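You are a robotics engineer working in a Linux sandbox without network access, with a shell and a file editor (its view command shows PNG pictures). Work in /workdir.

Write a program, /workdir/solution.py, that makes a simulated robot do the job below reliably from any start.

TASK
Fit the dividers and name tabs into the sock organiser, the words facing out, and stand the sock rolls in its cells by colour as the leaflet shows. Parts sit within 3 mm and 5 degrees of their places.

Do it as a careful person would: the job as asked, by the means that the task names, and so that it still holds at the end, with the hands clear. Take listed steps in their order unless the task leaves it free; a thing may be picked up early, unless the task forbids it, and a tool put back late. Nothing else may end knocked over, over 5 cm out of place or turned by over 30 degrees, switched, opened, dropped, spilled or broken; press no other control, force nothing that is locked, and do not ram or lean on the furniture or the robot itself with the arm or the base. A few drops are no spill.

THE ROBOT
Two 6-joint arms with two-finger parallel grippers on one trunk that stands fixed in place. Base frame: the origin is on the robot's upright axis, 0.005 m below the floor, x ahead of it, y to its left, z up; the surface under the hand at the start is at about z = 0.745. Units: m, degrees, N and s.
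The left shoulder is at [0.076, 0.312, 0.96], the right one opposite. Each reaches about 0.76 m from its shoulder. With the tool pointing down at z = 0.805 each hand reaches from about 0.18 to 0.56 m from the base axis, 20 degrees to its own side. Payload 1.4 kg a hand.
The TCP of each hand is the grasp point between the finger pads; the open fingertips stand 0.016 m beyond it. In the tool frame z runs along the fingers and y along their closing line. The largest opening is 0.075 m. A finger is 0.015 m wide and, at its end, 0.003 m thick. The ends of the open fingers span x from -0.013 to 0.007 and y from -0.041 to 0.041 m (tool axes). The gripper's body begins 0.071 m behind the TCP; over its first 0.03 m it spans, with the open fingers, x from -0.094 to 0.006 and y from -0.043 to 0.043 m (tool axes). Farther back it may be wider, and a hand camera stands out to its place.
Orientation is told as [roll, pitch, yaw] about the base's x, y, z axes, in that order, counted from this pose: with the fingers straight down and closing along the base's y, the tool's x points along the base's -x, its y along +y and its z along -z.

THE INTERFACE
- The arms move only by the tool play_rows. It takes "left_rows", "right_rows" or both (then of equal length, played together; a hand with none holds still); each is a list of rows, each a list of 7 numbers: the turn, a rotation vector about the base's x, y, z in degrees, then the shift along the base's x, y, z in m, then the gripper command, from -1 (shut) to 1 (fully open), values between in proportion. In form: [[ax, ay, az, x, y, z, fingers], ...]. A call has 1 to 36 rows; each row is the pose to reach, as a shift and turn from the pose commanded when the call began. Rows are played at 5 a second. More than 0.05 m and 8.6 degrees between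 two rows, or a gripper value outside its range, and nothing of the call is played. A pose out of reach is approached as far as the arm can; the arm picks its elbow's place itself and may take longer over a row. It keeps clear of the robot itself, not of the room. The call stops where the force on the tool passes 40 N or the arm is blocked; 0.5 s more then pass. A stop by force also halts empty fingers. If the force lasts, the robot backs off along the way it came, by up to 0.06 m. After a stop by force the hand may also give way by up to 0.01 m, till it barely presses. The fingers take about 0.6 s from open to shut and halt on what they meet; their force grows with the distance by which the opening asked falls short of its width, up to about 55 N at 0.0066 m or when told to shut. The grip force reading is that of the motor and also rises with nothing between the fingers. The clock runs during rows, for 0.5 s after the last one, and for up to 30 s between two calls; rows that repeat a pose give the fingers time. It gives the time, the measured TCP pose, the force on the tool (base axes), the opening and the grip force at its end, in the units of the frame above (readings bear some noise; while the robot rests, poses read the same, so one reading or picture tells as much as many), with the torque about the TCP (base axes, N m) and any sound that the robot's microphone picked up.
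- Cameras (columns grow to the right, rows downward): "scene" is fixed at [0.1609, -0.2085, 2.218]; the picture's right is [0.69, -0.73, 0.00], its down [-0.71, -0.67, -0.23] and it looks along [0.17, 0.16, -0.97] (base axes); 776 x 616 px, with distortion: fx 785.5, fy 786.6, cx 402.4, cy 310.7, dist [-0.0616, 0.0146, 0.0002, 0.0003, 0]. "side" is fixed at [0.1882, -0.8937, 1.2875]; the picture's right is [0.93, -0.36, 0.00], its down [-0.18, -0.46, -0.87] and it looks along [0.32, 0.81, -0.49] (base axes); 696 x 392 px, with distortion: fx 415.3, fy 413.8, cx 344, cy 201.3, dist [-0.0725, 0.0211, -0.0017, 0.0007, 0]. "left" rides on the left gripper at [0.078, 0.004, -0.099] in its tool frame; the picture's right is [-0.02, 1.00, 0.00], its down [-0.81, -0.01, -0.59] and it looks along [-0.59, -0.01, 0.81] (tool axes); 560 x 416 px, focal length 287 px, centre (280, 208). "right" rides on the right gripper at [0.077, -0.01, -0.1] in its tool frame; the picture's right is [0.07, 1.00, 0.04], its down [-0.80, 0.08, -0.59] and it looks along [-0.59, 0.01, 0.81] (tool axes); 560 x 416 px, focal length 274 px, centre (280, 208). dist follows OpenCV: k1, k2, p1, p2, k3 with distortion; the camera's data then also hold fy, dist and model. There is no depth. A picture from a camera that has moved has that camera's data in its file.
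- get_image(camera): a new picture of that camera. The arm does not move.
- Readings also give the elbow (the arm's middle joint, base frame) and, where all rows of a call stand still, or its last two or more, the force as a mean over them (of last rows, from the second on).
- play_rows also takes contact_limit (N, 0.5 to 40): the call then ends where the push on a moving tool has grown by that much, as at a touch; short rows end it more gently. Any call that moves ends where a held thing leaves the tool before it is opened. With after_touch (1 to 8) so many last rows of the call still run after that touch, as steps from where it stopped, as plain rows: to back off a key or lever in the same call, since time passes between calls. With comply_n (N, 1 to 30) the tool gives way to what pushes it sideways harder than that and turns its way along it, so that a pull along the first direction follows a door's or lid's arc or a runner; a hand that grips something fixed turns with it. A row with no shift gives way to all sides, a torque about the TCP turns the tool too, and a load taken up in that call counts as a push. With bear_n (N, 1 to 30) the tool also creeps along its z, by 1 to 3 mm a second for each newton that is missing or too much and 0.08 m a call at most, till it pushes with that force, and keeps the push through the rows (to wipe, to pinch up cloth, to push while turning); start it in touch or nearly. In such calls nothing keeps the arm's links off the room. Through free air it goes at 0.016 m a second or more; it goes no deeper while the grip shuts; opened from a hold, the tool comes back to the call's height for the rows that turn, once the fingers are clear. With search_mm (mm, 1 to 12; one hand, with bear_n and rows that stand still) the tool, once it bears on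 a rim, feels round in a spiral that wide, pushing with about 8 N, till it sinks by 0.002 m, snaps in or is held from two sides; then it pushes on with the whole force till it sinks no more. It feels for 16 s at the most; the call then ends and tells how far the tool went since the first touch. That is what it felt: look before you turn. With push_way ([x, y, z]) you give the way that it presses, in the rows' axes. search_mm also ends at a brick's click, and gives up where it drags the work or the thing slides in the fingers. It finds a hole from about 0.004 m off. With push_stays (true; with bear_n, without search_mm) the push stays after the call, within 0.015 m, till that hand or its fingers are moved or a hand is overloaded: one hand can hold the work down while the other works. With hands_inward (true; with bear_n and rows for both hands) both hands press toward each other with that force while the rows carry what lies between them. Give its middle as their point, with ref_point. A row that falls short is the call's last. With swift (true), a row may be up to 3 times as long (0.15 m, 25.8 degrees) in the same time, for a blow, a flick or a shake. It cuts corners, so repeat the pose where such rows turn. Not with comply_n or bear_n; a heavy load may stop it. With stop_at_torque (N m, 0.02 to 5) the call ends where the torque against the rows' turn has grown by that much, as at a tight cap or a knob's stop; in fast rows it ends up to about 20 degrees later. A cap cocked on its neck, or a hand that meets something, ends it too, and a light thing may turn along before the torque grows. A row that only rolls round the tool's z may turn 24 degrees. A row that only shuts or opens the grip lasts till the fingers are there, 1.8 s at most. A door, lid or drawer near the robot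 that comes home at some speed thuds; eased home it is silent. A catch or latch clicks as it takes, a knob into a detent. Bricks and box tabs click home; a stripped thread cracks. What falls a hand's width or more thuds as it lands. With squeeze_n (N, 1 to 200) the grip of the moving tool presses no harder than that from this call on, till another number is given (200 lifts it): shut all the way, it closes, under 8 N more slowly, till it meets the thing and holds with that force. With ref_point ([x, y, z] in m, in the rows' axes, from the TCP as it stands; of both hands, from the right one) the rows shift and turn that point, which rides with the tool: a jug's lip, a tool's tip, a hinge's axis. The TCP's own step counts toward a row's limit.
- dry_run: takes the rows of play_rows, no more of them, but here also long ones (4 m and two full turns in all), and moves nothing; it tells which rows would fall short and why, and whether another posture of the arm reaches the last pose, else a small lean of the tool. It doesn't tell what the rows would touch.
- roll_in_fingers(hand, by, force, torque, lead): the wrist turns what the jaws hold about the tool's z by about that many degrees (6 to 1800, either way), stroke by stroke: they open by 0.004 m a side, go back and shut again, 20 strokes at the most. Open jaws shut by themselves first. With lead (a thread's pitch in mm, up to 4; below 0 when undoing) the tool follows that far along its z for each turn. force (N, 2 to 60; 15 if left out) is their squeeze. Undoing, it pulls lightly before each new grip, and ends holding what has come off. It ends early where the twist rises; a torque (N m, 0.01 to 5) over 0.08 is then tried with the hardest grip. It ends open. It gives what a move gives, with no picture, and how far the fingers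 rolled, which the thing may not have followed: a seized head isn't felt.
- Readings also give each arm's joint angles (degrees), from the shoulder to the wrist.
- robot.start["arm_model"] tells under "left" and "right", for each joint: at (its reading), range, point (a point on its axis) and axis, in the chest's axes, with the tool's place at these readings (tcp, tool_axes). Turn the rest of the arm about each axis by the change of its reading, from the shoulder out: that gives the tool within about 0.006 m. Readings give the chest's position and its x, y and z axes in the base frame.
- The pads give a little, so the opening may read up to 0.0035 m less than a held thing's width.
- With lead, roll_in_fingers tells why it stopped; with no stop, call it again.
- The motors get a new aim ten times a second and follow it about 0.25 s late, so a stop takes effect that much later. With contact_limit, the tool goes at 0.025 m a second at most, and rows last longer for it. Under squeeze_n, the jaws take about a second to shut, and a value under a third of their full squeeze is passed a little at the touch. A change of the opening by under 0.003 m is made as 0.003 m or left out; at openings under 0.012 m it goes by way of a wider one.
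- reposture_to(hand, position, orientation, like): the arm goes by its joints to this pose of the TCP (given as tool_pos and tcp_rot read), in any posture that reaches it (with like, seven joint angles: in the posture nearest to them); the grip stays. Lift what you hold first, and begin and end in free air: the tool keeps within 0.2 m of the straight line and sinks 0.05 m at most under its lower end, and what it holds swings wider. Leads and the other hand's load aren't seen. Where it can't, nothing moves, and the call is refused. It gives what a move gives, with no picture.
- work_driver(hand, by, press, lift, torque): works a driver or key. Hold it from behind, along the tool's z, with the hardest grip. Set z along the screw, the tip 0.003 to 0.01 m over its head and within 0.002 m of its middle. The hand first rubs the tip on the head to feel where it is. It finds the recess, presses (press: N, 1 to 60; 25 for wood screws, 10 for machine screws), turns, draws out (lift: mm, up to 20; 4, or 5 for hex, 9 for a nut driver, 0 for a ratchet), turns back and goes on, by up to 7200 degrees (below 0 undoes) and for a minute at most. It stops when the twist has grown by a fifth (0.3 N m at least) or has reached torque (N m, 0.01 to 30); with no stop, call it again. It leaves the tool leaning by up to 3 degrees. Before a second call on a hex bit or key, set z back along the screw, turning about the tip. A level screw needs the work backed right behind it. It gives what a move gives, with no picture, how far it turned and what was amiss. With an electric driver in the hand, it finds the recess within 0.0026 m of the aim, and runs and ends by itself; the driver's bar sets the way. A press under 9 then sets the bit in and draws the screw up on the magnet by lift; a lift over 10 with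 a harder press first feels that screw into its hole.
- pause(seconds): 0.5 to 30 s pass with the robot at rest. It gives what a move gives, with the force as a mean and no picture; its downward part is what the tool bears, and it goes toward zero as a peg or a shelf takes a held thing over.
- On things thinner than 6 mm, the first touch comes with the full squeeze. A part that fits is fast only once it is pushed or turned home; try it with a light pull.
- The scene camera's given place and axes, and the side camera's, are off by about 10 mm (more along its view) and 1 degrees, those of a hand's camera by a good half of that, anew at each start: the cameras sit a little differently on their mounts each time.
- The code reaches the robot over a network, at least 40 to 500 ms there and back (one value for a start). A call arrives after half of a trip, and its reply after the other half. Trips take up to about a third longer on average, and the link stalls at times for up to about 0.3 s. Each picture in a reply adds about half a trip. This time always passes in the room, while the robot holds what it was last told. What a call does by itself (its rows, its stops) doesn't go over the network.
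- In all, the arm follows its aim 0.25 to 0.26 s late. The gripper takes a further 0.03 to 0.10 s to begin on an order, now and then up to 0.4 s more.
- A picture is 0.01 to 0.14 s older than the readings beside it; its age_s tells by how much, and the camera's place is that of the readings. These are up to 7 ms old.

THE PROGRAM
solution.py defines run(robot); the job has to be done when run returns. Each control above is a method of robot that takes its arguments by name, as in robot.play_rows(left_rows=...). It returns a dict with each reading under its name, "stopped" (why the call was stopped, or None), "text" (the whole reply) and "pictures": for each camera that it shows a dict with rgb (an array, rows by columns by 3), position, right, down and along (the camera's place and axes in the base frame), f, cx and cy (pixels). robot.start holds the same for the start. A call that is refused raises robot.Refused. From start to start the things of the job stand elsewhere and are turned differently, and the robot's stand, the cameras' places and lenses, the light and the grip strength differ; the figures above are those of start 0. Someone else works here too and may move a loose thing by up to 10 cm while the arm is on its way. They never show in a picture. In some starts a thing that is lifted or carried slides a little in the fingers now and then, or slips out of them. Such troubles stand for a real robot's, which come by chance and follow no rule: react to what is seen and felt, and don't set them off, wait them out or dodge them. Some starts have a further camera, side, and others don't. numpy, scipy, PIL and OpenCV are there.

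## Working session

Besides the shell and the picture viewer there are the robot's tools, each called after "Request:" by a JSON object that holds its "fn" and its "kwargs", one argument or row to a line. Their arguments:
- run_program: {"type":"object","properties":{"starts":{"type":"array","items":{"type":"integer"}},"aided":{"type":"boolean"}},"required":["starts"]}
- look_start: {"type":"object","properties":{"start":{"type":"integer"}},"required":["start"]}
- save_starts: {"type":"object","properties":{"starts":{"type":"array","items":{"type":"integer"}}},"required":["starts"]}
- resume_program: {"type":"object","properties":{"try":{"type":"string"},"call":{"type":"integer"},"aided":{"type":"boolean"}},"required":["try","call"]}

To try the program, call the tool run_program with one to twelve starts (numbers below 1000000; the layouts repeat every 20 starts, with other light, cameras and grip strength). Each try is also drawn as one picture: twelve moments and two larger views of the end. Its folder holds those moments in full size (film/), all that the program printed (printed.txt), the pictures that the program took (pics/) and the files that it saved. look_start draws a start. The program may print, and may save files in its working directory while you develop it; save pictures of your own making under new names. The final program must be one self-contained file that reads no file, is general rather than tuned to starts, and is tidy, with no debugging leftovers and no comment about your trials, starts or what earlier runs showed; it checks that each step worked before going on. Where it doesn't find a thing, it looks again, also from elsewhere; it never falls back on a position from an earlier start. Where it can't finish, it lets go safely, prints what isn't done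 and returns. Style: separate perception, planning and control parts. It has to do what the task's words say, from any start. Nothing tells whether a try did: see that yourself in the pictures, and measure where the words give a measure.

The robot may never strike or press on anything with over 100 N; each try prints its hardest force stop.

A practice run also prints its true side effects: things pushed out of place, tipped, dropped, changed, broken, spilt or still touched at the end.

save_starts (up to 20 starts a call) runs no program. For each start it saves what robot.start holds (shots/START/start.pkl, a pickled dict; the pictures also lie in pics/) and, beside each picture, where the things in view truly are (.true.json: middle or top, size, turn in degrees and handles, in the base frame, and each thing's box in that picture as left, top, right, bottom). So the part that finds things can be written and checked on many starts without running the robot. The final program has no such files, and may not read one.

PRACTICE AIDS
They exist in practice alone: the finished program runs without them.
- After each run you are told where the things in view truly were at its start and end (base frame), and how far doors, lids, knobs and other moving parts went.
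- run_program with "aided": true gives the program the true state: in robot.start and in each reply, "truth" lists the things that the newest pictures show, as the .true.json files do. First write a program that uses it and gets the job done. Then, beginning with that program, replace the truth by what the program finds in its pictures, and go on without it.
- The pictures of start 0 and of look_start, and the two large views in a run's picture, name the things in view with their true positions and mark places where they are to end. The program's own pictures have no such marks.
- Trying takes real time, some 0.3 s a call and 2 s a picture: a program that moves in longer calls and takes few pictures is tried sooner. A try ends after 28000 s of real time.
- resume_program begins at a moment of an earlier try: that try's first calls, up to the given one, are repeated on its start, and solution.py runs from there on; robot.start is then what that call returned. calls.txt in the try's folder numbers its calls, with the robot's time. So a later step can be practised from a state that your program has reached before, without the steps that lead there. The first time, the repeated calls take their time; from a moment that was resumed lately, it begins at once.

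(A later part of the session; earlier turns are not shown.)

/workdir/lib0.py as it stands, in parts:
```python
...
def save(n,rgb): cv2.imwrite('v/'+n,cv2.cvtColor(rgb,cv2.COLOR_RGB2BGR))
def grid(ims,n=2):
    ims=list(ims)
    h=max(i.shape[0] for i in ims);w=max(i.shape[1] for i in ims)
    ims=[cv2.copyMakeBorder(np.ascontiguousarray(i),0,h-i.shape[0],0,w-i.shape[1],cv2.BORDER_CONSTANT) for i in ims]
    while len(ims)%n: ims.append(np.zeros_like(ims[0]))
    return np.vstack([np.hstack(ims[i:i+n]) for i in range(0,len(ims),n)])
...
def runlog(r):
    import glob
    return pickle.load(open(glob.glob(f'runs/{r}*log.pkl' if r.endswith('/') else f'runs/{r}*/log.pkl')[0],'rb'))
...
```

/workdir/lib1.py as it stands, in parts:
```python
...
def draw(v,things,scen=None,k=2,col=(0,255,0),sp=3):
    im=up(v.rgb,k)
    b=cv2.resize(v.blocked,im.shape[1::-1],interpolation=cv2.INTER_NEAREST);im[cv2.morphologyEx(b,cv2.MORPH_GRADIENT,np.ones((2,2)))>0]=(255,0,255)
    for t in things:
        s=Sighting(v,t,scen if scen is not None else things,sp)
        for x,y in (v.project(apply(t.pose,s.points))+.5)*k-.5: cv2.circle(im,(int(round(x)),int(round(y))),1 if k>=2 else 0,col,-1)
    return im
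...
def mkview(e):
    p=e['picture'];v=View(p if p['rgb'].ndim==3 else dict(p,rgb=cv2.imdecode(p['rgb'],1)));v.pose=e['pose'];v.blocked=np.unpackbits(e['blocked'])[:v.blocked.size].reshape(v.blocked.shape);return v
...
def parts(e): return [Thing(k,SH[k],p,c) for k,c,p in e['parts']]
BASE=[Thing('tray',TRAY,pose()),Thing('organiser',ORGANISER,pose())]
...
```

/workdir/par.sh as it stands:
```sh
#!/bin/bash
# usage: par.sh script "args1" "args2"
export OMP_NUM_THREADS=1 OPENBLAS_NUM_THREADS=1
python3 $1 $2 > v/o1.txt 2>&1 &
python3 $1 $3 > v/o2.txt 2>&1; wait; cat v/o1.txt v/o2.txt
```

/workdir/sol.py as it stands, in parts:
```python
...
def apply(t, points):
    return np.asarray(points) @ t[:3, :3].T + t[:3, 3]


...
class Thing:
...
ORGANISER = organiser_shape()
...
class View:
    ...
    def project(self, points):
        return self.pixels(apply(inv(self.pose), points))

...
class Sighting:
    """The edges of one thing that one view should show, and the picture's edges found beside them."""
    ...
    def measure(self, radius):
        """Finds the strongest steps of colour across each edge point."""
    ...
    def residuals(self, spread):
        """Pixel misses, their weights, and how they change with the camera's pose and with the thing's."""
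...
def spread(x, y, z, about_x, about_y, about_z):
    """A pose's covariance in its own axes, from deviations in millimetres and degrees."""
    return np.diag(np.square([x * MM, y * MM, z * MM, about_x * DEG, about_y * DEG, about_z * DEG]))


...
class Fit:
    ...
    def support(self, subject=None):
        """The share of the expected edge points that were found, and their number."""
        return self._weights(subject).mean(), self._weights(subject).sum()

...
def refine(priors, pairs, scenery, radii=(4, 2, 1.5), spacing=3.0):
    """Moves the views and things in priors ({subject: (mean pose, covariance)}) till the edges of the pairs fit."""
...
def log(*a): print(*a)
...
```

```bash
cd /workdir; grep -h "peak MB" runs/019*/printed.txt | tr '\n' ' '; python3 brief.py '019_start12[1347]' '019_start131' | cut -c1-330
```

```text
peak MB 1506 peak MB 497 peak MB 502 peak MB 504 peak MB 483 peak MB 536 ##### 019_start121
  look 0 left  #0 !! organiser moved [-16.94 -25.31 -0. 0. 0. 0.87]
  sho0.7 sho0.2 sho0.8 lon0.6 lon0.8
  yellow name tab t357 #76 R c4.7 [-0.0 -390 18]>[-153 40 44] o35 t19/21 d4; !! held up [1.5 7.1] 17.14; !! held up [1.4 6.4] 16.83; [-2.7 -1.1 -5.4 4.4 8.1 -1.3]
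  yellow name tab t396 #0 L cinf [-155 42 38]>[-153 40 44] o36 t170/179 d0; L cinf [-155 42 38]>[-153 40 44] o36 t170/179 d0
  orange name tab t396 #82 R c9.7 [84 -389 19]>[-152 -27 44] o35 t19/22 d7; slid[4.0 -7.8 12]; !! held up [2.7 9.1] 9.06; !! held up [2. 8.9] 8.88; !! held up [2.2 9.1] 9.13; !! held up [2.4 9.3] 9.34; !! held up [ 2.6 11.4] 11.42; !! held up [ 2.8 11.1] 11.05; [0.4 0.7 3.1 0.5 2.7 -0.1]; Setback: the orange name tab doesn't go 
  orange name tab t396 #93 R c11.4 [86 -390 21]>[-152 -27 44] o35 t17/22 d7; slid[6.2 -9.1 13]; [4.3 -0.4 0.2 -0.0 0.0 1.4]; Setback: the orange name tab can't be set down as it now sits in the fingers.
  orange name tab t396 #99 R c13.8 [85 -396 20]>[-152 -27 44] o56 t14/15 d3; [0.1 -0.0 0.1 -0.1 0.0 -0.8]
  green name tab t547 #107 R c30.6 [-66 -385 9.0]>[-85 -390 17] o56 t14/45 d9; [-0.6 0.4 0.1 0.0 -0.0 0.1]
  green name tab t584 #117 R c17.8 [-85 -391 18]>[0.0 -390 17] o35 t20/20 d0; [0.7 0.5 0.2 0.0 0.0 0.2]
  green name tab t618 #124 R c15.5 [1.0 -391 18]>[-151 -94 44] o56 t4/5 d0; [0.5 -0.2 1.7 -0.5 -0.2 -0.1]
  blu1.3 blu2.0 yel1.0 yel0.6 red0.6 red1.0 whi0.4 whi0.7
  teal sock roll t944 #194 R c2.0 [27 246 32]>[85 -91 39] o70 t46/45 d0; Setback: the teal sock roll has shifted.
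  tea0.9 tea1.7 pin1.4 pin0.9
  inspect []
  ['Done: the di', 'cpu 201.1935']
##### 019_start123
  short divider in t141 #39 L c2.4 [-0.0 -207 22]>[67 0.0 30] o14 t40/39 d0; slid[2.2 -3.0 7.1]; !! held up [0.5 7.4] 38.64; !! held up [ 2.1 10. ] 35.44; !! held up [0.5 6. ] 37.28; !! held up [1.5 5.8] 37.42; !! held up [ 0.8 10.1] 35.90; !! held up [2. 8.4] 33.62; slid[-6.7 4.7 -12]; [-6.5 0.2 2.9 -0.3 1.7 0.4]; Setback: the 
  short divider in t310 #50 R c3.3 [-6.0 -231 22]>[67 0.0 30] o25 t50/50 d0; !! gone short divider [ -7. -165. 25.]; !! gone short divider [ -4. -183. 22.]; Setback: something near the short divider is no longer where it was.
  sho1.0
  short divider in t449 #61 R c1.0 [-7.0 -231 22]>[0.0 0.0 30] o19 t40/39 d0; Setback: the short divider has shifted.
  short divider in t460 #62 R c1.9 [-10 -230 24]>[0.0 0.0 30] o19 t38/39 d0; slid[0.5 -4.7 1.7]; [-0.4 0.2 0.0 -0.3 0.1 -0.1]
  sho1.1
  long divider in t506 #76 R c1.1 [-0.0 -333 22]>[0.0 34 30] o25 t40/39 d0; Setback: the long divider has shifted.
  long divider in t541 #77 R c2.8 [-1.0 -333 21]>[0.0 34 30] o25 t53/50 d0; !! held up [0.5 5.7] 18.50; [-0.1 -0.0 -0.3 -0.3 -0.1 -0.0]
  long divider in t548 #86 R c1.0 [0.0 -291 22]>[0.0 -34 30] o25 t29/29 d0; slid[4.4 -1.1 -1.5]; [-0.7 -0.1 0.2 -0.1 0.0 0.2]
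  yellow name tab t598 #93 R c1.3 [0.0 -390 18]>[-136 67 44] o35 t30/30 d0; [-0.3 0.5 0.6 -0.8 -1.4 0.3]
  orange name tab t642 #100 R c8.2 [85 -390 18]>[-85 -390 17] o56 t14/15 d0; [0.6 -0.4 0.2 -0.0 0.0 0.3]
  orange name tab t689 #108 R c1.2 [-85 -391 18]>[-136 0.0 44] o35 t10/9 d0; [-0.7 -0.0 0.2 -0.1 0.0 -0.1]
  green name tab t732 #115 R c6.5 [-133 -412 10]>[-85 -390 17] o56 t40/34 d6; [-0.7 -0.6 0.5 -0.1 0.0 -0.2]
  green name tab t778 #122 R c1.2 [-86 -389 18]>[-136 -67 44] o35 t0/0 d0; [1.8 -0.1 1.6 0.3 -3.8 -0.6]
  green name tab t809 #129 L c1.2 [-136 -69 45]>[-136 -67 44] o35 t13/9 d0; Setback: the green name tab is no longer where it was.
  blu0.4 blu0.8 yel0.7
  yellow sock roll t1008 #155 L c2.3 [126 276 31]>[-100 67 39] o70 t34/34 d0; !! gone white sock roll [132. 393. 32.]; Setback: something near the yellow sock roll is no longer where it was.
  yel1.9 red1.2 red0.5 whi1.0 whi1.1 tea0.9 tea2.0 pin0.9 pin0.4
  inspect []
  ['Done: the di', 'cpu 239.2405']
##### 019_start124
  sho0.5 sho1.1
  short divider in t324 #61 R c0.6 [-0.0 -165 23]>[-67 0.0 30] o25 t10/9 d0; !! held up [0.3 9.2] 34.38; !! held up [0.8 8.6] 40.08; !! held up [ 0.7 10.5] 36.50; !! held up [0.7 9. ] 34.75; !! held up [0.4 7. ] 38.35; !! held up [2.3 8.5] 39.89; slid[-0.3 -5.8 4.7]; [0.2 0.2 0.3 -0.3 -0.0 0.2]; Setback: the short divider doesn'
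  short divider in t368 #82 L c1.1 [0.0 -249 22]>[-67 0.0 30] o25 t50/50 d0; !! held up [2.4 8.5] 19.00; !! held up [2.7 7.1] 20.01; !! held up [2. 9.8] 20.23; !! held up [1.2 7.1] 19.89; !! held up [1. 6.7] 19.60; !! held up [2.2 8.8] 19.17; [-0.7 0.1 -0.2 0.0 -0.2 -0.3]; Setback: the short divider doesn't go into its place.
  sho1.2 lon0.5 lon0.9
  green name tab t664 #116 R c1.2 [-85 -390 18]>[-136 -67 44] o35 t1/0 d0; Setback: the green name tab is no longer where it was.
  green name tab t706 #122 R c2.0 [-85 -390 18]>[-136 -67 44] o35 t30/30 d0; [1.2 -0.1 0.9 -1.0 -1.9 0.2]
  yellow name tab t741 #129 R c1.3 [0.0 -390 18]>[-136 67 44] o35 t20/20 d0; [-0.8 0.1 1.8 -1.3 -2.4 -0.2]
  orange name tab t787 #134 R c1.2 [85 -390 18]>[-136 0.0 44] o35 t10/9 d0; slid[-3.8 5.7 1.7]; !! held up [0.8 4.4] 4.41; [-2.3 0.2 3.3 0.1 -4.0 -1.3]
  orange name tab t787 #140 L c1.2 [-135 2.0 47]>[-136 0.0 44] o35 t6/9 d0; Setback: the orange name tab is no longer where it was.
  orange name tab t909 #145 R c1.2 [-136 5.0 44]>[-136 0.0 44] o35 t10/9 d0; !! held up [0.6 4.4] 4.42; [1.0 0.1 4.3 0.3 -3.6 -1.5]
  orange name tab t923 #153 R c1.2 [-135 -1.0 48]>[-136 0.0 44] o35 t6/9 d0; Setback: the orange name tab is no longer where it was.
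  orange name tab t923 #159 L c1.6 [-136 3.0 44]>[-136 0.0 44] o35 t29/30 d0; [0.9 -0.6 0.4 0.2 -0.1 0.3]
  blu1.3 blu1.1 yel2.8 yel1.0 yel2.4 yel3.0 yel2.5 red0.4 red1.4 whi1.1 whi0.5 tea1.3 tea1.1 pin1.1 pin1.1
  inspect [('orange', 0.7, 0.73), ('yellow', 0.71, 0.99)]
  yellow name tab t1728 #288 R c16.2 [-136 70 44]>[-136 67 44] o56 t5/4 d0; [-1.4 -1.1 2.3 0.3 0.1 -0.4]
  yellow name tab t1757 #292 R c15.3 [-137 68 46]>[-136 67 44] o56 t0/0 d3; slid[-18 5.6 24]; slid[-1.1 2.1 8.0]; slid[1.6 -5.9 5.1]; !! held up [3. 8.8] 8.78; !! organiser moved [-0.03 -0.8 -0. 0. 0. -0.17]; [-1.0 0.1 2.0 0.1 -4.0 -0.3]; Setback: the yellow name tab can't be set down as it now sits in the fingers.
  yellow name tab t1757 #310 R c18.1 [-85 -389 19]>[-135 67 44] o56 t6/4 d0; [-1.9 -1.4 2.4 0.4 0.5 0.8]
  yellow name tab t1757 #314 R c17.7 [-137 68 46]>[-135 67 44] o56 t0/0 d3; [-0.2 0.2 0.3 -0.0 0.0 0.1]
  inspect [('green', 0.44, 0.3), ('white', 0.55, 1.38)]
  whi0.5
  inspect [('orange', 0.66, 0.77)]
  ['Done: the di', 'cpu 307.9568']
##### 019_start127
  short divider in t145 #36 R c0.8 [-0.0 -249 22]>[67 0.0 30] o25 t29/29 d0; slid[-5.1 -7.3 1.3]; [0.4 0.5 0.3 -0.1 0.1 0.0]
  sho0.6 sho0.8 lon0.5 lon0.6
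  yellow name tab t388 #72 R c1.2 [-0.0 -390 18]>[-136 67 44] o35 t10/9 d0; [0.8 0.2 0.3 0.0 0.0 -1.1]
  green name tab t426 #79 R c7.3 [-60 -442 8.0]>[0.0 -390 17] o56 t26/50 d6; [-0.7 0.2 0.5 -0.0 -0.0 0.1]
  green name tab t472 #87 R c1.2 [0.0 -389 18]>[-136 -67 44] o35 t0/0 d0; [0.7 0.5 0.2 -0.0 0.0 -1.0]
  orange name tab t513 #95 R c11.0 [106 -355 7.0]>[-110 -325 7.0] o56 t0/0 d0; [-1.3 -0.2 -0.9 0.1 -0.0 0.0]
  orange name tab t556 #102 R c7.0 [-111 -326 8.0]>[0.0 -390 17] o56 t34/55 d9; [-0.3 -1.4 -1.6 -15 -0.3 -1.4]
  orange name tab t598 #0 L cinf [-1.0 -390 16]>[-136 0.0 44] o36 t165/179 d0
  blu1.0 blu1.8 yel0.7 yel1.6 red1.3 red1.1 whi1.1 whi0.6 tea1.6 tea2.1 pin0.3 pin0.4
  inspect []
  orange name tab t1210 #201 L cinf [-1.0 -390 16]>[-136 0.0 44] o36 t165/179 d0
  inspect [('yellow', 0.57, 0.71)]
  orange name tab t1253 #209 L cinf [-1.0 -390 16]>[-136 0.0 44] o36 t165/179 d0; Not done: the orange name tab before the middle column.
  inspect [('yellow', 0.6, 0.72)]
  ['cpu 196.7262']
##### 019_start131
  short divider in t165 #54 R c7.4 [-0.0 -207 22]>[67 0.0 30] o25 t59/60 d28; slid[-0.8 -6.2 -3.7]; !! held up [ 1.8 13. ] 13.04; [-4.4 -1.6 5.9 -0.0 -0.3 0.3]
  short divider in t302 #59 L c3.5 [69 -4.0 36]>[67 0.0 30] o25 t49/50 d0; slid[-3.5 -11 1.1]; !! held up [ 0.7 10. ] 9.98; !! held up [ 0.5 10.1] 10.08; !! held up [4.6 6.6] 38.19; slid[2.6 -4.0 -0.0]; !! held up [1.6 8.3] 39.51; slid[-3.7 4.7 -1.6]; !! held up [ 6.7 11.4] 32.66; !! organiser moved [ 0.11 0.98 0. -0. -0. 0.12];
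  sho1.2 sho1.2 sho0.9 lon0.9
  long divider in t629 #107 R c1.0 [-0.0 -291 23]>[0.0 -33 30] o25 t29/30 d0; Setback: the long divider has shifted.
  long divider in t665 #108 R c1.3 [-3.0 -291 22]>[0.0 -33 30] o25 t32/30 d0; !! organiser moved [-0.43 -0.74 -0. 0. 0. -0.13]; Setback: the organiser has shifted.
  long divider in t674 #110 R c2.5 [-3.0 -291 22]>[-0.0 -33 30] o25 t52/49 d0; slid[5.6 -2.9 -4.2]; [-0.8 -1.1 -0.3 -2.4 -0.1 0.1]
  orange name tab t684 #117 R c9.2 [85 -390 18]>[-85 -390 17] o56 t24/24 d0; [-1.2 -0.1 0.3 -0.2 0.0 0.3]
  orange name tab t729 #127 R c1.2 [-85 -389 18]>[-136 0.0 44] o35 t10/10 d0; [0.5 0.2 -0.0 -0.0 0.0 -0.8]
  green name tab t768 #134 R c6.9 [-146 -417 12]>[-85 -390 17] o56 t36/55 d6; [1.3 -0.9 0.4 -0.1 -0.0 0.0]
  green name tab t816 #144 R c1.2 [-86 -391 18]>[-136 -67 44] o35 t0/0 d0; slid[-0.8 2.4 -5.0]; !! held up [0.5 4.5] 4.52; slid[2.7 -3.3 4.2]; [-0.3 -0.1 -1.5 1.6 -0.4 -0.3]; Setback: the green name tab doesn't go into its place.
  green name tab t866 #163 R c1.7 [-85 -390 16]>[-136 -67 44] o35 t49/50 d0; slid[-3.3 6.9 0.0]; [-3.5 -0.2 0.5 1.4 -1.0 -0.5]
  green name tab t985 #170 L c1.3 [-136 -63 44]>[-136 -67 44] o35 t21/19 d0; Setback: the green name tab is no longer where it was.
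  green name tab t1035 #176 R c1.7 [-136 -63 44]>[-136 -67 44] o35 t50/50 d0; [-0.1 -0.1 0.4 -0.1 -0.2 -0.5]
  yellow name tab t1070 #185 R c8.7 [-61 -488 2.0]>[-85 -390 17] o56 t28/59 d9; [-1.1 0.1 0.6 -1.9 0.0 1.9]
  yellow name tab t1114 #194 R c1.3 [-85 -391 18]>[-136 67 44] o35 t20/20 d0; [-1.2 -0.5 0.7 -1.3 -1.8 -0.6]
  blu1.2 blu1.8 yel0.8 yel1.1 red1.6 red0.7 whi0.8 whi2.0 tea0.7 tea1.6 tea1.0 pin0.3 pin0.5
  inspect [('teal', 0.58, 0.83), ('blue', 0.58, 0.73)]
  tea2.8 tea1.4
  inspect [('yellow', 0.66, 0.71)]
  ['Done: the di', 'cpu 292.6149']
```

```bash
cd /workdir && python3 brief.py '019_start120' | cut -c1-250 | head -70
```

```text
##### 019_start120
  short divider in t147 #47 R c1.0 [-0.0 -249 22]>[67 0.0 30] o25 t50/50 d0; Setback: the short divider has shifted.
  short divider in t255 #49 R c1.8 [5.0 -248 20]>[67 0.0 30] o25 t40/39 d0; [0.2 2.6 0.1 7.2 0.4 -0.2]
  sho1.1 sho0.3 sho0.7
  long divider in t358 #75 R c1.2 [-4.0 -308 22]>[0.0 34 30] o19 t40/39 d0; !! held up [ 2.3 12.8] 38.58; !! held up [1.1 6.9] 39.23; !! held up [ 2.4 13.1] 38.61; !! held up [ 5.5 13.7] 38.97; !! held up [2.3 9.4] 40.86; !! held up [0.6 9.3] 41.03; 
  lon0.2
  long divider in t472 #107 R c0.9 [-0.0 -333 22]>[0.0 -34 30] o25 t29/29 d0; !! held up [ 1.2 12.4] 37.99; !! held up [1.4 7.5] 39.34; !! held up [1.3 9.4] 41.15; !! held up [2.3 4.7] 42.86; !! held up [ 2. 14.3] 39.36; !! held up [1.4 9.5] 40.95; s
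  lon0.8
  green name tab t666 #156 R c11.1 [-130 -440 9.0]>[-110 -325 7.0] o56 t15/15 d0; slid[0.2 0.5 6.7]; [0.3 -0.4 -1.9 -3.7 -0.7 0.9]
  green name tab t705 #163 R c7.4 [-110 -327 8.0]>[-85 -390 17] o56 t33/59 d9; slid[1.7 -2.1 -4.6]; [1.3 -1.3 -1.8 -14 -0.8 -2.4]
  green name tab t745 #168 R c2.1 [-86 -391 16]>[-136 -67 44] o35 t17/9 d0; !! organiser moved [ 4.05 28.27 -0. 0. 0. -0.12]; Setback: the green name tab can't be set down as it now sits in the fingers.; Setback: the green name tab can't be set down 
  green name tab t1053 #220 R c3.6 [-124 -382 12]>[-132 -38 44] o21 t31/20 d0; slid[-2.3 4.2 -0.3]; slid[3.3 -11 -17]; slid[1.4 6.1 18]; [0.9 0.9 0.4 -0.4 1.0 -1.9]; Setback: the green name tab can't be set down as it now sits in the fingers.
  green name tab t1111 #233 R c5.6 [-123 -384 12]>[-132 -38 44] o21 t31/10 d0; !! organiser moved [-1.17 -0.13 -0. -0. -0. 0.08]; [0.8 1.6 0.5 0.1 -0.2 0.2]; Setback: the green name tab can't be set down as it now sits in the fingers.
  green name tab t1139 #249 R c7.5 [-122 -384 12]>[-133 -39 44] o21 t34/30 d0; !! organiser moved [-1.18 0.02 -0. -0. -0. 0.02]; !! organiser moved [ 2.98 0.13 -0. 0. 0. -0.03]; slid[3.2 -9.0 -15]; [0.9 1.7 1.2 -0.7 3.1 -5.3]; Setback: the green name
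  green name tab t1217 #266 R c8.0 [-119 -384 13]>[-131 -39 44] o21 t39/40 d0; [-2.3 0.0 0.7 0.1 -0.1 0.4]; Setback: the green name tab can't be set down as it now sits in the fingers.
  green name tab t1243 #281 R c9.6 [-119 -382 13]>[-85 -390 17] o56 t20/15 d3; slid[4.2 -3.4 -2.4]; !! held up [ 0.5 11.5] 11.48; slid[-3.6 -0.5 5.0]; !! held up [ 0.9 11. ] 10.98; !! held up [ 0.4 11.3] 11.29; !! held up [ 0.4 11.1] 11.13; !! held u
  green name tab t1542 #423 R c14.9 [-118 -381 11]>[-110 -325 7.0] o56 t15/15 d0; !! organiser moved [-1.19 0.13 -0. 0. -0. -0.06]; [-0.5 0.2 -0.3 2.2 0.6 -0.6]
  green name tab t1805 #435 R c10.6 [-111 -325 7.0]>[0.0 -390 17] o56 t32/55 d6; slid[-2.7 0.7 8.1]; !! held up [2.4 8.9] 8.91; !! held up [3.9 9.4] 9.35; !! held up [3.9 9.2] 9.20; !! held up [3. 9.4] 9.40; !! held up [2.9 9.1] 9.05; !! held up [2.5
  green name tab t1851 #459 R c12.0 [-112 -327 6.0]>[-85 -390 17] o56 t33/55 d6; slid[-2.3 0.5 7.9]; !! held up [2.4 6.1] 6.07; !! held up [3.9 6.9] 6.92; [-3.0 -8.0 -8.1 1.2 -17 7.6]
  green name tab t1851 #471 R c12.0 [-93 -387 9.0]>[85 -390 17] o56 t34/29 d3; Setback: the green name tab has shifted.
  orange name tab t2003 #473 R c7.3 [68 -451 2.0]>[0.0 -390 17] o50 t35/55 d6; [-2.4 3.7 1.2 -1.7 -1.6 -0.5]
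  orange name tab t2019 #487 R c6.7 [4.0 -388 19]>[0.0 -390 17] o56 t2/0 d3; !! held up [0.3 9.8] 9.78; !! held up [0.3 9.8] 9.79; !! held up [0.9 9.5] 9.46; !! held up [0.5 9.3] 9.27; !! held up [0.9 9.3] 9.25; !! held up [0.4 9.3] 9.33; !! held up 
  orange name tab t2326 #612 R c13.2 [-99 -339 8.0]>[-110 -320 7.0] o42 t45/44 d0; slid[-3.4 -8.4 54]; slid[-13 -5.7 0.8]; slid[4.5 1.3 -16]; [1.6 0.4 -14 1.6 -0.4 0.5]
  orange name tab t2412 #625 R c7.3 [-108 -334 7.0]>[0.0 -390 17] o56 t33/55 d6; slid[-2.0 -1.3 8.0]; !! held up [3.4 9.1] 9.05; !! held up [3.5 9.2] 9.24; !! held up [ 5.2 12. ] 12.01; !! held up [ 5.3 10.8] 10.82; [-3.1 -8.4 -7.8 -3.8 -12 8.6]
  orange name tab t2412 #641 R c9.0 [-8.0 -387 10]>[0.0 -390 17] o56 t51/55 d9; !! gone yellow name tab [ 23. -337. 8.]; Setback: something near the orange name tab is no longer where it was.; !! gone green name tab [ -99. -387. 13.]; !! gone orange 
  orange name tab t2541 #686 R c8.6 [-14 -388 13]>[-85 -390 17] o56 t18/45 d6; !! held up [8.6 8.4] 8.39; !! held up [2.5 8.4] 8.36; !! held up [2.5 6.2] 6.24; !! held up [2.5 6.2] 6.22; !! held up [1.3 6.5] 6.48; slid[2.1 2.6 -13]; [-0.8 -0.2 -1.0 -
  orange name tab t2877 #715 R c9.6 [-111 -326 8.0]>[85 -390 17] o45 t40/50 d6; !! held up [1. 5.3] 5.25; Setback: the fingers met something on their way down to the orange name tab.
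  orange name tab t3081 #763 R c10.8 [-110 -325 8.0]>[-85 -390 17] o56 t30/59 d9; slid[-2.2 -0.1 5.9]; slid[-2.6 2.9 6.9]; !! held up [3.2 6.3] 6.26; !! held up [5.8 7.3] 7.29; slid[4.5 1.9 -26]; slid[0.7 -1.3 -8.7]; [-0.6 -0.2 -0.0 0.0 -0.1 0.0]; Se
  orange name tab t3081 #783 R c12.1 [-111 -325 7.0]>[0.0 -390 17] o56 t34/55 d9; slid[-0.8 -0.1 7.1]; !! held up [1. 4.1] 4.06; !! stopped in row 2 (right hand): the force on the tool passed its limit at 40 N (the readings are from after the stop); 
  orange name tab t3081 #839 R c13.9 [-110 -328 9.0]>[-85 -390 17] o56 t30/59 d9; !! held up [4.7 4.4] 4.39; !! held up [5.7 4.7] 4.65; !! held up [8.4 9.1] 9.08; !! held up [8.3 8.8] 8.82; !! held up [8.9 8.5] 8.53; !! held up [7.4 5.6] 5.59; [-0.4 
  orange name tab t3081 #861 R c14.6 [-110 -326 8.0]>[85 -390 17] o45 t40/50 d6; !! held up [6.7 6.2] 6.22; !! held up [5.9 4. ] 4.00; !! held up [5.8 4.1] 4.07; !! held up [5.8 4.2] 4.16; !! held up [5.8 4.2] 4.18; Setback: the orange name tab doesn
  orange name tab t3081 #899 R c8.3 [4.0 -390 19]>[-85 -390 17] o56 t2/0 d3; slid[4.7 -5.3 -1.8]; !! held up [1.5 9.6] 9.55; !! held up [1.2 9.1] 9.08; !! held up [0.6 9.4] 9.35; !! held up [0.2 8.9] 8.90; !! held up [0.6 8.9] 8.87; !! held up [0.5 9
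  blue sock roll t4310 #1091 L c2.0 [19 362 31]>[104 95 39] o70 t47/44 d0; Setback: the blue sock roll has shifted.
  blue sock roll t4335 #1092 L c3.0 [34 384 31]>[104 95 39] o64 t31/29 d0; Setback: the blue sock roll has shifted.
  blue sock roll t4346 #1094 L c4.1 [21 388 30]>[104 95 39] o70 t56/54 d0; Setback: the blue sock roll has shifted.
  blue sock roll t4354 #1095 L c4.8 [28 388 30]>[104 95 39] o70 t28/29 d0; Setback: the blue sock roll has shifted.
  blue sock roll t4365 #1096 L c5.9 [23 391 29]>[104 95 39] o59 t29/29 d0; !! held up [ 3.8 10.6] 10.60; Setback: the fingers met something on their way down to the blue sock roll.; !! gone pink sock roll [-45. 378. 30.]; !! gone teal sock roll [-108
  blue sock roll t4594 #1162 L c5.4 [24 390 32]>[104 95 39] o70 t51/49 d0; [2.9 0.9 -2.4 -4.4 8.7 -3.7]
  blue sock roll t4729 #1176 L c11.1 [107 96 37]>[104 95 39] o56 t50/59 d0; !! held up [1.2 5.4] 14.68; Setback: the fingers met something on their way down to the blue sock roll.; !! gone orange name tab [-140. -372. 9.]; !! organiser moved [-0.81 0
  blu2.9
  blue sock roll t5052 #1235 R c3.7 [102 97 38]>[104 95 39] o59 t65/64 d0; !! organiser moved [-0.55 -0.37 -0. -0. 0. 0.19]; [-0.8 1.5 -0.0 -0.1 0.1 0.1]
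  blu1.1
  yellow sock roll t5144 #1259 L c1.8 [-24 275 32]>[-31 95 39] o70 t1/0 d0; !! organiser moved [-0.91 -0.65 0. -0. 0. 0.1 ]; [1.3 -0.6 -0.0 -0.1 -0.1 0.1]
  yellow sock roll t5189 #1268 L c2.0 [134 278 31]>[-99 95 39] o70 t47/44 d0; !! organiser moved [ 3.34 0.49 -0. 0. 0. -0.12]; [1.6 -2.5 0.3 0.1 0.1 0.0]
  yellow sock roll t5238 #1282 L c1.7 [-94 93 39]>[-96 95 39] o70 t0/0 d0; !! organiser moved [-1.07 -0.25 -0. 0. 0. -0.09]; [-0.9 1.7 -0.1 0.1 0.0 -0.1]
  red1.6
  red sock roll t5351 #1310 L c2.0 [57 290 32]>[37 28 39] o70 t34/34 d0; !! gone white sock roll [204. 290. 26.]; Setback: something near the red sock roll is no longer where it was.
  red sock roll t5389 #1322 L c2.4 [55 287 31]>[37 28 39] o70 t30/29 d0; !! organiser moved [-1.07 0.08 -0. -0. 0. 0.07]; [-0.8 -1.0 -0.0 -0.0 0.0 -0.0]
  white sock roll t5459 #1330 L c2.0 [47 181 32]>[-31 28 39] o70 t30/29 d0; !! organiser moved [-1.17 -0.07 0. 0. 0. 0.09]; [-0.3 -0.4 0.1 -0.0 0.0 -0.0]
  white sock roll t5516 #1334 L c2.3 [198 206 24]>[-99 28 39] o70 t49/49 d0; !! organiser moved [ 3.21 0.38 -0. 0. 0. -0.04]; [-0.4 1.0 0.4 -0.0 0.1 0.2]
  tea0.4
  teal sock roll t5576 #1354 L c2.0 [-104 379 31]>[38 -39 39] o70 t33/34 d0; !! organiser moved [-0.76 -0.54 -0. -0. 0. -0.11]; [0.2 -0.1 -0.3 -0.0 0.2 -0.0]
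  pink sock roll t5658 #1366 L c2.0 [-104 271 34]>[-30 -39 39] o70 t34/34 d0; !! organiser moved [-1.37 -0.41 -0. 0. 0. -0. ]; [0.6 -1.1 0.6 0.1 -0.1 -0.1]
  pink sock roll t5702 #1377 L c1.8 [-44 404 33]>[-98 -39 39] o70 t0/0 d0; !! organiser moved [-0.99 -0.36 0. 0. 0. 0.16]; [0.8 0.7 -0.1 -0.1 -0.0 0.0]; !! organiser moved [ 3.31 1.38 -0. 0. 0. -0.05]
  inspect [('blue', 0.56, 0.96), ('white', 0.58, 1.28), ('pink', 0.58, 0.72), ('red', 0.56, 0.79)]
  orange name tab t5799 #0 L cinf [-139 -371 9.0]>[-131 29 44] o36 t89/179 d0; L cinf [-139 -371 9.0]>[-131 29 44] o36 t89/179 d0
  green name tab t5799 #1404 R c21.4 [-109 -374 8.0]>[-100 -310 7.0] o42 t42/44 d0; slid[1.3 2.2 -7.1]; [-0.8 -0.7 0.6 0.2 0.6 0.0]
  green name tab t5837 #1417 R c14.9 [-101 -309 8.0]>[-131 -38 44] o56 t29/59 d9; slid[3.3 -1.6 -13]; slid[-0.7 -0.1 7.0]; [0.2 0.1 -0.7 -0.0 -1.6 -0.0]; Setback: the green name tab can't be set down as it now sits in the fingers.
  green name tab t5886 #1429 R c17.2 [-100 -308 8.0]>[-131 -38 44] o56 t29/59 d9; slid[0.2 -1.7 5.1]; !! organiser moved [-1.13 -0.11 0. -0. 0. 0.15]; !! held up [1.7 4.1] 4.05; slid[3.5 -1.1 -16]; [-0.3 -2.2 23 0.8 -0.3 -2.7]
  green name tab t5958 #1448 R c13.8 [-134 -38 67]>[-132 -39 44] o56 t0/0 d3; !! organiser moved [-1.09 -0.67 0. 0. -0. -0. ]; Setback: the organiser has shifted.
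  green name tab t5982 #1450 L c14.7 [-135 -39 67]>[-133 -39 44] o56 t15/14 d3; Setback: the green name tab has shifted.
  green name tab t5994 #1452 L c15.8 [-120 -31 66]>[-133 -39 44] o56 t40/39 d6; Setback: the fingers didn't close on the green name tab as they should.; !! organiser moved [-1.16 0.06 -0. -0. -0. 0.02]; !! organiser moved [ 3.43 0.81 -0. 0. 0. -0.11]
  yellow name tab t6212 #1520 R c15.9 [23 -336 8.0]>[-131 96 44] o56 t45/44 d11; !! organiser moved [-2.93 -0.73 -0. -0. 0. 0.35]; [-0.5 -0.9 1.5 -1.3 -0.0 -0.3]
  blue sock roll t6321 #1530 L c2.4 [34 97 39]>[35 94 39] o59 t34/34 d0; !! organiser moved [ 2.68 1.21 -0. 0. 0. -0.13]; Setback: the organiser has shifted.
  blue sock roll t6354 #1531 R c2.9 [37 98 39]>[38 95 39] o59 t39/39 d0; Setback: the right hand can't reach that far.; Setback: the right hand can't reach that far.; Setback: the right hand can't reach that far.; !! organiser moved [-0.88 -0.56 -0. 
  red sock roll t6373 #1544 L c2.4 [34 27 39]>[36 28 39] o59 t40/39 d0; !! organiser moved [ 2.23 1.07 -0. 0. 0. -0.41]; Setback: the organiser has shifted.
  red0.5
  white sock roll t6443 #1553 L c2.0 [-97 33 39]>[-96 29 39] o64 t0/0 d0; !! organiser moved [-0.57 -0.42 0. -0. 0. 0.2 ]; !! organiser moved [-0.97 -0.35 0. -0. -0. -0.08]; !! organiser moved [-1.13 -0.22 0. 0. -0. -0.03]; [0.1 -1.2 -0.4 0.1 -0.0 -0
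  inspect [('white', 0.58, 0.87), ('pink', 0.59, 1.47), ('yellow', 0.62, 0.98), ('red', 0.57, 0.83), ('white', 0.58, 1.56), ('blue', 0.57, 1.15)]
  orange name tab t6838 #0 L cinf [-139 -371 9.0]>[-131 29 44] o36 t89/175 d0
```

```bash
cd /workdir && grep -v "lead\|pinned\|again" runs/019_start120/printed.txt | head -48 | cut -c1-130; python3 - <<'E'
import pickle
L=pickle.load(open('runs/019_start120/log.pkl','rb'));import os;os.rename('runs/019_start120/log.pkl','runs/019_start120/log_all.pkl');pickle.dump(L[:300],open('runs/019_start120/log.pkl','wb'))
E
cat > show.py <<'E'
from lib1 import *
import sys
L=runlog(sys.argv[1]);k=float(sys.argv[2]);ims=[]
for n in sys.argv[3:]:
    e=L[int(n.rstrip('rb'))];v=mkview(e);P=parts(e) if 'parts' in e else [];B=[BASE[0],Thing('o',ORGANISER,e['org'])]
    im=draw(v,[] if n.endswith('r') else B if n.endswith('b') else P,B+P,k);cv2.putText(im,n+' '+e.get('side',''),(3,14),0,.5,(255,255,0));ims.append(im)
save('a.png',grid(ims,min(len(ims),max(1,int(3.1/k)))))
E
python3 show.py 019_start120/ 1.5 10b 77b 108b 164b
```

```text
      look 0 left 0.55 563 [  0.54 174.31   0.56 388.52] [19.13 -8.2  14.03  0.39  0.84  2.65]
      look 1 left 0.41 442 [  0.37 176.2    0.44 265.67] [-0.59 -1.79 -6.29  0.45  0.27  0.29]
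      look 2 left 0.45 280 [  0.43  72.7    0.45 207.4 ] [ 7.56 -0.12 -2.54  0.37  0.03 -0.48]
      look 4 left 0.52 528 [  0.33 103.52   0.61 424.24] [ 0.33  2.27 -0.33  0.42  0.18 -0.05]
      look 5 left 0.43 393 [  0.38 113.07   0.45 279.74] [ 1.58  0.38  0.73  0.16 -0.1  -0.19]
      look 6 left 0.57 496 [  0.67 136.33   0.53 359.74] [ 0.72  0.92 -1.08  0.3  -0.25 -0.05]
      look 7 left 0.46 528 [  0.5  207.05   0.43 320.48] [ 0.24  0.47  0.73 -0.04  0.18 -0.03]
      look 8 left 0.46 492 [  0.44 188.6    0.47 303.74] [-0.83  1.37 -0.36  0.2   0.05  0.22]
      look 9 right 0.61 758 [  0.65 263.     0.6  495.45] [ -2.33 -20.8   -2.72   1.26   0.35   2.5 ]
      look 10 right 0.42 439 [  0.37 133.77   0.44 305.09] [  4.21  -5.3  -10.72   0.62  -0.69  -0.74]
      look 11 right 0.54 860 [  0.51 369.24   0.56 490.81] [-4.28  3.08  0.97 -0.12  0.1   0.21]
      look 13 right 0.45 445 [  0.27  60.26   0.5  384.68] [ 2.48 -0.95  0.65  0.12 -0.04 -0.12]
      look 14 right 0.55 646 [  0.57 286.92   0.53 359.53] [-0.95  0.83  0.89  0.11  0.06 -0.01]
      look 15 right 0.44 530 [  0.47 135.45   0.43 394.24] [-0.92  0.49  0.79  0.11  0.16  0.08]
      look 16 right 0.5 552 [  0.52 184.16   0.49 367.76] [ 0.43  0.04 -0.02  0.05  0.11 -0.03]
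      look 17 right 0.55 624 [  0.6  330.3    0.5  293.24] [ 0.81  0.26 -0.34 -0.14  0.3   0.04]
      look 19 left 0.51 310 [  0.63 196.56   0.38 113.34] [ 0.38  0.02  0.71 -0.25 -0.08 -0.13]
      look 20 left 0.45 187 [  0.45 186.81   0.     0.  ] [-0.4  -0.92  0.07  0.13 -0.05  0.07]
      look 21 left 0.7 341 [  0.7 340.7   0.    0. ] [ 2.29  0.63  0.75 -0.14  0.19 -0.17]
      look 23 left 0.49 316 [  0.6  258.54   0.27  57.31] [ 0.09  0.02  1.68 -0.22 -0.05 -0.14]
      look 24 left 0.39 256 [  0.35 128.47   0.42 127.76] [-0.05  0.52 -0.91  0.2  -0.03  0.01]
      look 25 left 0.63 438 [  0.8  294.16   0.43 144.06] [-0.1   0.36  1.2  -0.13 -0.14 -0.04]
      look 26 left 0.64 410 [  0.7  266.29   0.56 143.49] [-0.47  0.26  0.62  0.07 -0.03 -0.04]
      look 27 left 0.54 174 [  0.56 141.04   0.47  33.04] [-1.09  0.77 -1.25  0.06 -0.   -0.29]
      look 28 right 0.5 736 [  0.5  530.77   0.48 205.45] [ 0.05  0.13 -0.19  0.02 -0.02 -0.04]
      look 29 right 0.39 564 [  0.38 350.86   0.4  213.61] [-1.15 -0.39  0.22  0.19 -0.14  0.2 ]
      look 30 right 0.39 531 [  0.4  346.11   0.37 184.95] [ 1.49  0.19  1.17  0.11  0.19 -0.07]
      look 31 right 0.37 529 [  0.37 314.9    0.37 213.91] [-0.33 -0.34  0.75 -0.07  0.11 -0.07]
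      look 32 right 0.39 532 [  0.41 276.7    0.37 255.03] [-0.21 -0.37  0.53 -0.16  0.09  0.14]
      look 33 right 0.46 534 [  0.46 527.89   0.47   6.57] [ 0.51 -1.05 -1.5  -0.09  0.21  0.01]
      look 34 right 0.43 656 [  0.45 529.63   0.39 126.33] [ 0.25  0.13  0.2   0.1  -0.05 -0.08]
      look 36 right 0.39 606 [  0.4  487.19   0.33 118.34] [-0.53  0.35 -0.01  0.15 -0.    0.04]
      look 38 right 0.39 588 [  0.43 455.1    0.31 133.09] [-0.79 -0.3  -0.27  0.   -0.03  0.03]
      look 40 right 0.4 653 [  0.43 529.39   0.33 123.35] [-0.92 -0.32 -0.1   0.03 -0.1   0.06]
      look 41 right 0.48 621 [  0.47 535.33   0.61  85.22] [-0.09 -0.09  0.22 -0.   -0.06 -0.01]
      look 42 right 0.54 502 [  0.54 502.38   0.     0.  ] [ 0.27 -0.23  0.54 -0.08  0.06 -0.04]
      look 43 right 0.62 402 [  0.63 391.36   0.42  10.42] [-0.4  -1.03 -0.   -0.26  0.24 -0.08]
      look 44 right 0.68 483 [  0.68 482.68   0.     0.  ] [-0.65 -0.69 -0.49 -0.01 -0.05 -0.07]
      look 45 right 0.6 276 [  0.6  276.25   0.     0.  ] [ 0.04 -0.12 -0.37  0.03  0.01  0.07]
      look 46 right 0.55 504 [  0.61 425.65   0.35  77.86] [-0.04  0.04 -0.33  0.06 -0.11  0.05]
   tints pink:-37/0.33 blue:-131/0.48 red:-17/0.54 white:-31/0.14 white:-14/0.17 teal:-168/0.45 yellow:35/0.55 pink:-37/0.34 teal:
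   tints green:127/0.38 orange:20/0.61 yellow:36/0.68
== short divider in the far grooves t 147.1 64.42 cpu 77
plan short divider 0.96 floor 1.13 right hand [  -0. -249.   22.] [67.  0. 30.] costs [0.29 0.39] open [25. 25.] tilt [50. 50.] dr
      look 47 right 0.47 354 [  0.5  289.46   0.36  64.06] [ 1.5   0.38 -0.17 -0.04  0.39 -0.04]
      track 0 2.3 0.49 [  0.49 123.19] [ 1.32 -0.2  -0.59 -0.35 -0.15 -0.16]
      track 1 2.9 0.59 [  0.59 125.19] [ 5.55  0.59 -1.99  1.05 -0.66 -0.31]
Setback: the short divider has shifted.
```

View /workdir/v/a.png

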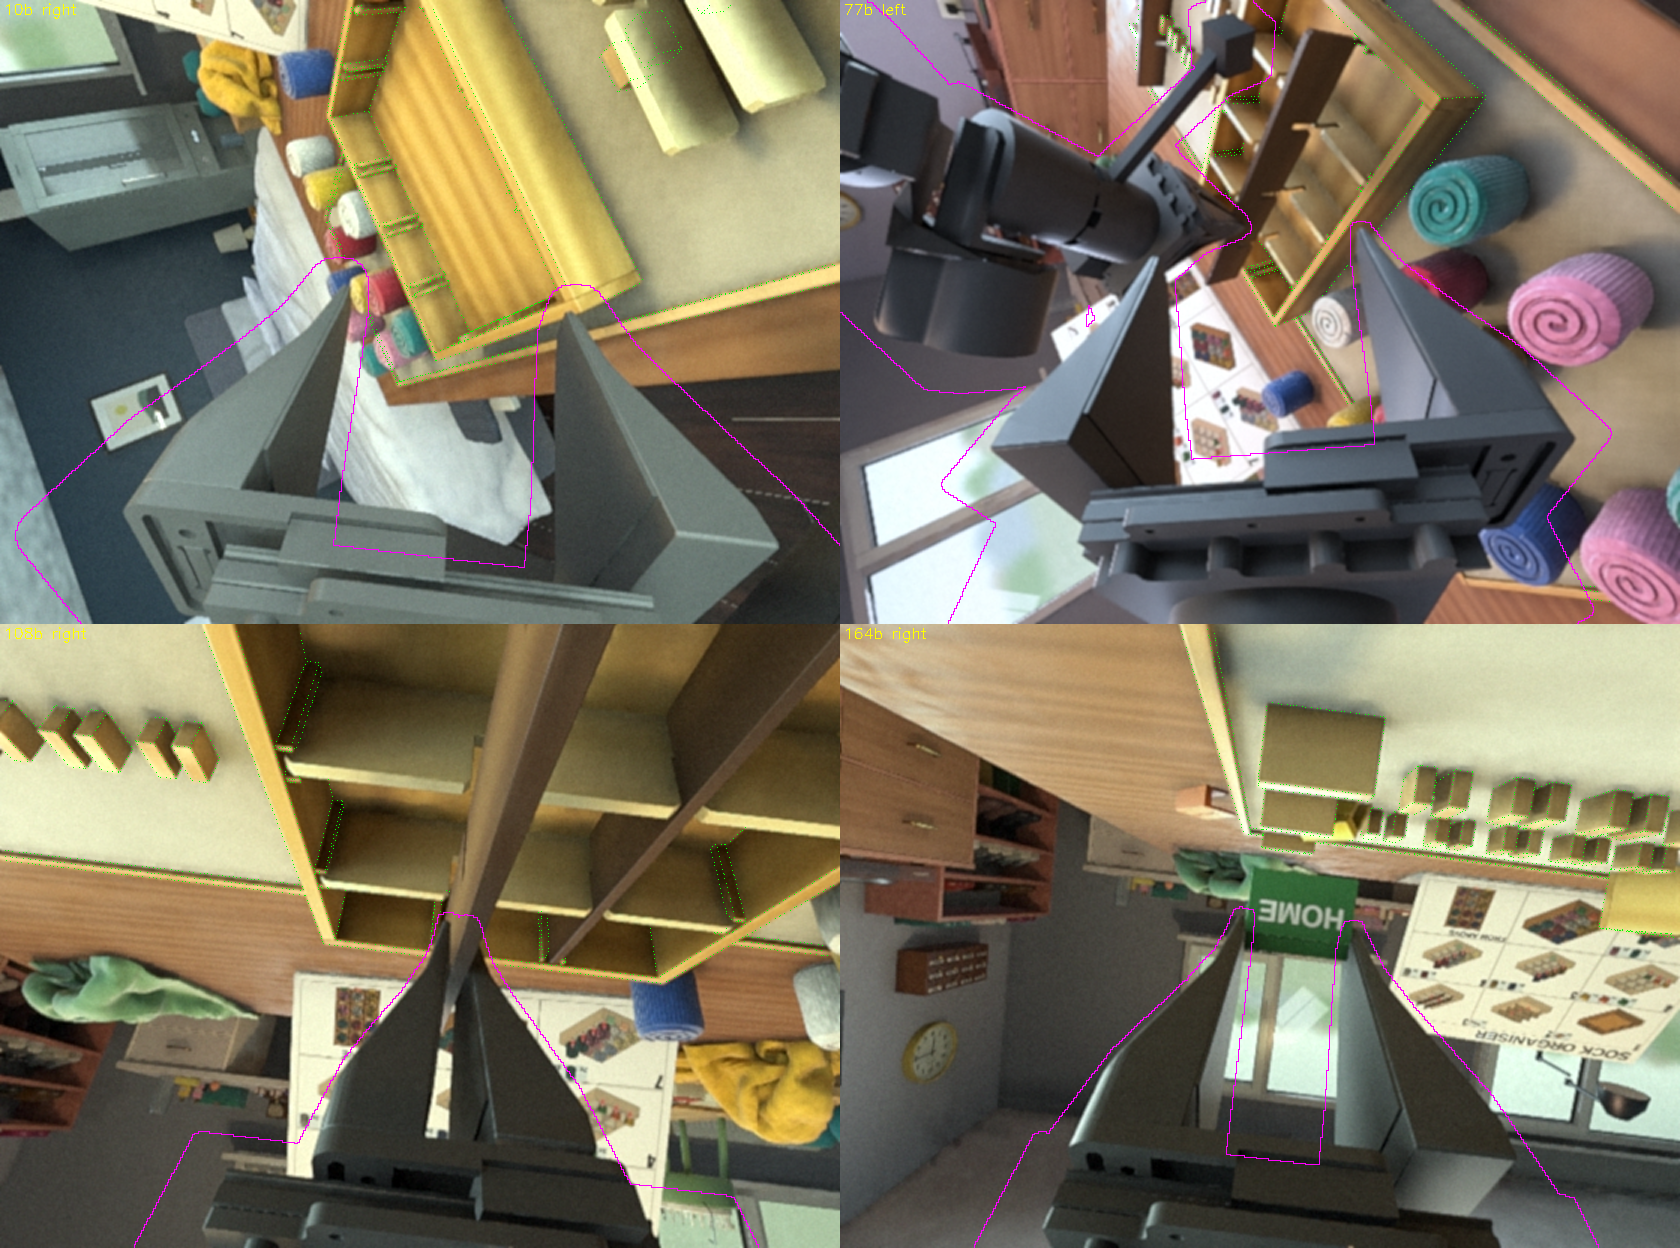

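```bash
cd /workdir && cat runs/019_start120/pics/000_left.json runs/019_start120/pics/000_right.json; echo; cat runs/019_start121/pics/000_left.json; echo; cat > t51.py <<'E'
# lens parameters from many views: focal scale, aspect, cx, cy, k1 ; plus model scale
from lib1 import *
import sys
def lensfit(V,SC,free):
    p=np.zeros(5);f0,c0=V[0].focal.copy(),V[0].centre.copy();h=np.array([1e-3,1e-3,.1,.1,1e-3])
    def setp(v,p): v.focal=f0*(1+p[0])*(1,1+p[1]);v.centre=c0+p[2:4];v.dist=np.array([p[4],0,0,0,0])
    for radius in (4,3,2.5,2,1.5,1.5,1,1):
        N=np.diag(np.where(free,1e-6,1e12));g=np.zeros(5);sh=[]
        for v,sc in zip(V,SC):
            setp(v,p);fit=refine({v:(v.pose,spread(9,9,9,2,2,2))},[(v,t) for t in sc[:2]],sc,(radius,),4);sh.append(fit.support()[0]);A=np.eye(11)*1e-6;b=np.zeros(11)
            for t in sc[:2]:
                s=Sighting(v,t,sc,4)
                if not len(s): continue
                s.measure(radius);m,w,Jc,_=s.residuals(radius*.5+.25);P=apply(t.pose,s.points);px=v.project(P);Jl=[]
                for k in range(5): setp(v,p+np.eye(5)[k]*h);Jl.append(((v.project(P)-px)*s.normals).sum(1)/h[k])
                setp(v,p);J=np.c_[Jc,np.array(Jl).T];A+=J.T*w@J;b+=J.T*w@m
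            K=np.linalg.solve(A[:6,:6],A[:6,6:]).T;N+=A[6:,6:]-K@A[:6,6:];g+=b[6:]-K@b[:6]
        p-=np.linalg.solve(N,g)
    return p*(100,100,1,1,100),np.mean(sh)
if __name__=='__main__':
  for r in sys.argv[1:]:
    L=runlog(r+'/');m=next((n for n,e in enumerate(L) if len(e['parts'])>=19),len(L)-1)
    for side in('left','right'):
        E=[e for e in L[:m] if e.get('side')==side][:16];SC=[[BASE[0],Thing('o',ORGANISER,e['org'])]+parts(L[m]) for e in E]
        print(r,side,E[0]['picture']['f'],*[f'{p} {s:.2f}' for p,s in (lensfit([mkview(e) for e in E],SC,np.array(fr,bool)) for fr in([0]*5,[1,0,0,0,0],[1]*5))],flush=True)
E
./par.sh t51.py "019_start120 019_start121 019_start123" "019_start124 019_start127 019_start131" | sed 's/\[[-0. ]*\]//'
```

```text
{"position": [0.1787, 0.4813, 1.0781], "right": [0.1609, 0.9868, 0.0159], "down": [0.7379, -0.131, 0.662], "along": [0.6554, -0.0947, -0.7493], "f": 249.8, "cx": 280.0, "cy": 208.0, "age_s": 0.041}{"position": [0.2262, -0.1487, 1.1214], "right": [-0.0953, 0.9929, -0.0711], "down": [0.8215, 0.1188, 0.5579], "along": [0.5623, -0.0052, -0.8269], "f": 278.8, "cx": 280.0, "cy": 208.0, "age_s": 0.04}
{"position": [0.1817, 0.0803, 1.1157], "right": [0.1223, 0.9919, -0.0364], "down": [0.7726, -0.0721, 0.6309], "along": [0.6231, -0.1053, -0.775], "f": 272.2, "cx": 280.0, "cy": 208.0, "age_s": 0.038}
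019_start120 left 249.8  0.59 [-0.06 -0.    0.   -0.    0.  ] 0.59 [-0.   -0.04  0.28 -0.26  0.24] 0.59
019_start120 right 278.8  0.53 [-0.03  0.    0.   -0.    0.  ] 0.53 [-0.02  0.01  0.36 -0.07  0.02] 0.53
019_start121 left 272.2  0.69 [ 0.03 -0.    0.    0.   -0.  ] 0.69 [ 0.1  -0.04  0.15  0.54 -0.09] 0.68
019_start121 right 288.1  0.62 [-0.06 -0.   -0.    0.   -0.  ] 0.62 [-0.02 -0.1  -0.53  0.24 -0.08] 0.62
019_start123 left 248.3  0.65 [-0.03 -0.    0.    0.    0.  ] 0.65 [ 0.02 -0.09  0.04  0.11 -0.01] 0.65
019_start123 right 275.1  0.64 [-0.07 -0.    0.    0.    0.  ] 0.64 [-0.04 -0.02 -0.04  0.16  0.07] 0.64
019_start124 left 283.4  0.64 [-0.16 -0.   -0.    0.    0.  ] 0.64 [-0.09 -0.07 -0.17  0.32  0.03] 0.64
019_start124 right 308.4  0.49 [-0.02 -0.   -0.   -0.    0.  ] 0.49 [ 0.03 -0.1  -0.12  0.07  0.03] 0.49
019_start127 left 279.7  0.68 [-0.01 -0.   -0.    0.    0.  ] 0.68 [ 0.14 -0.17 -0.08  0.65 -0.03] 0.68
019_start127 right 267.4  0.62 [ 0.02  0.   -0.    0.    0.  ] 0.62 [ 0.07 -0.02 -0.25  0.3   0.06] 0.62
019_start131 left 265.4  0.54 [-0.31 -0.   -0.   -0.   -0.  ] 0.54 [-0.28 -0.08 -0.19 -0.43 -0.04] 0.54
019_start131 right 295.0  0.55 [-0.12 -0.    0.    0.    0.  ] 0.55 [-0.17  0.02  0.33 -0.08  0.15] 0.55
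```

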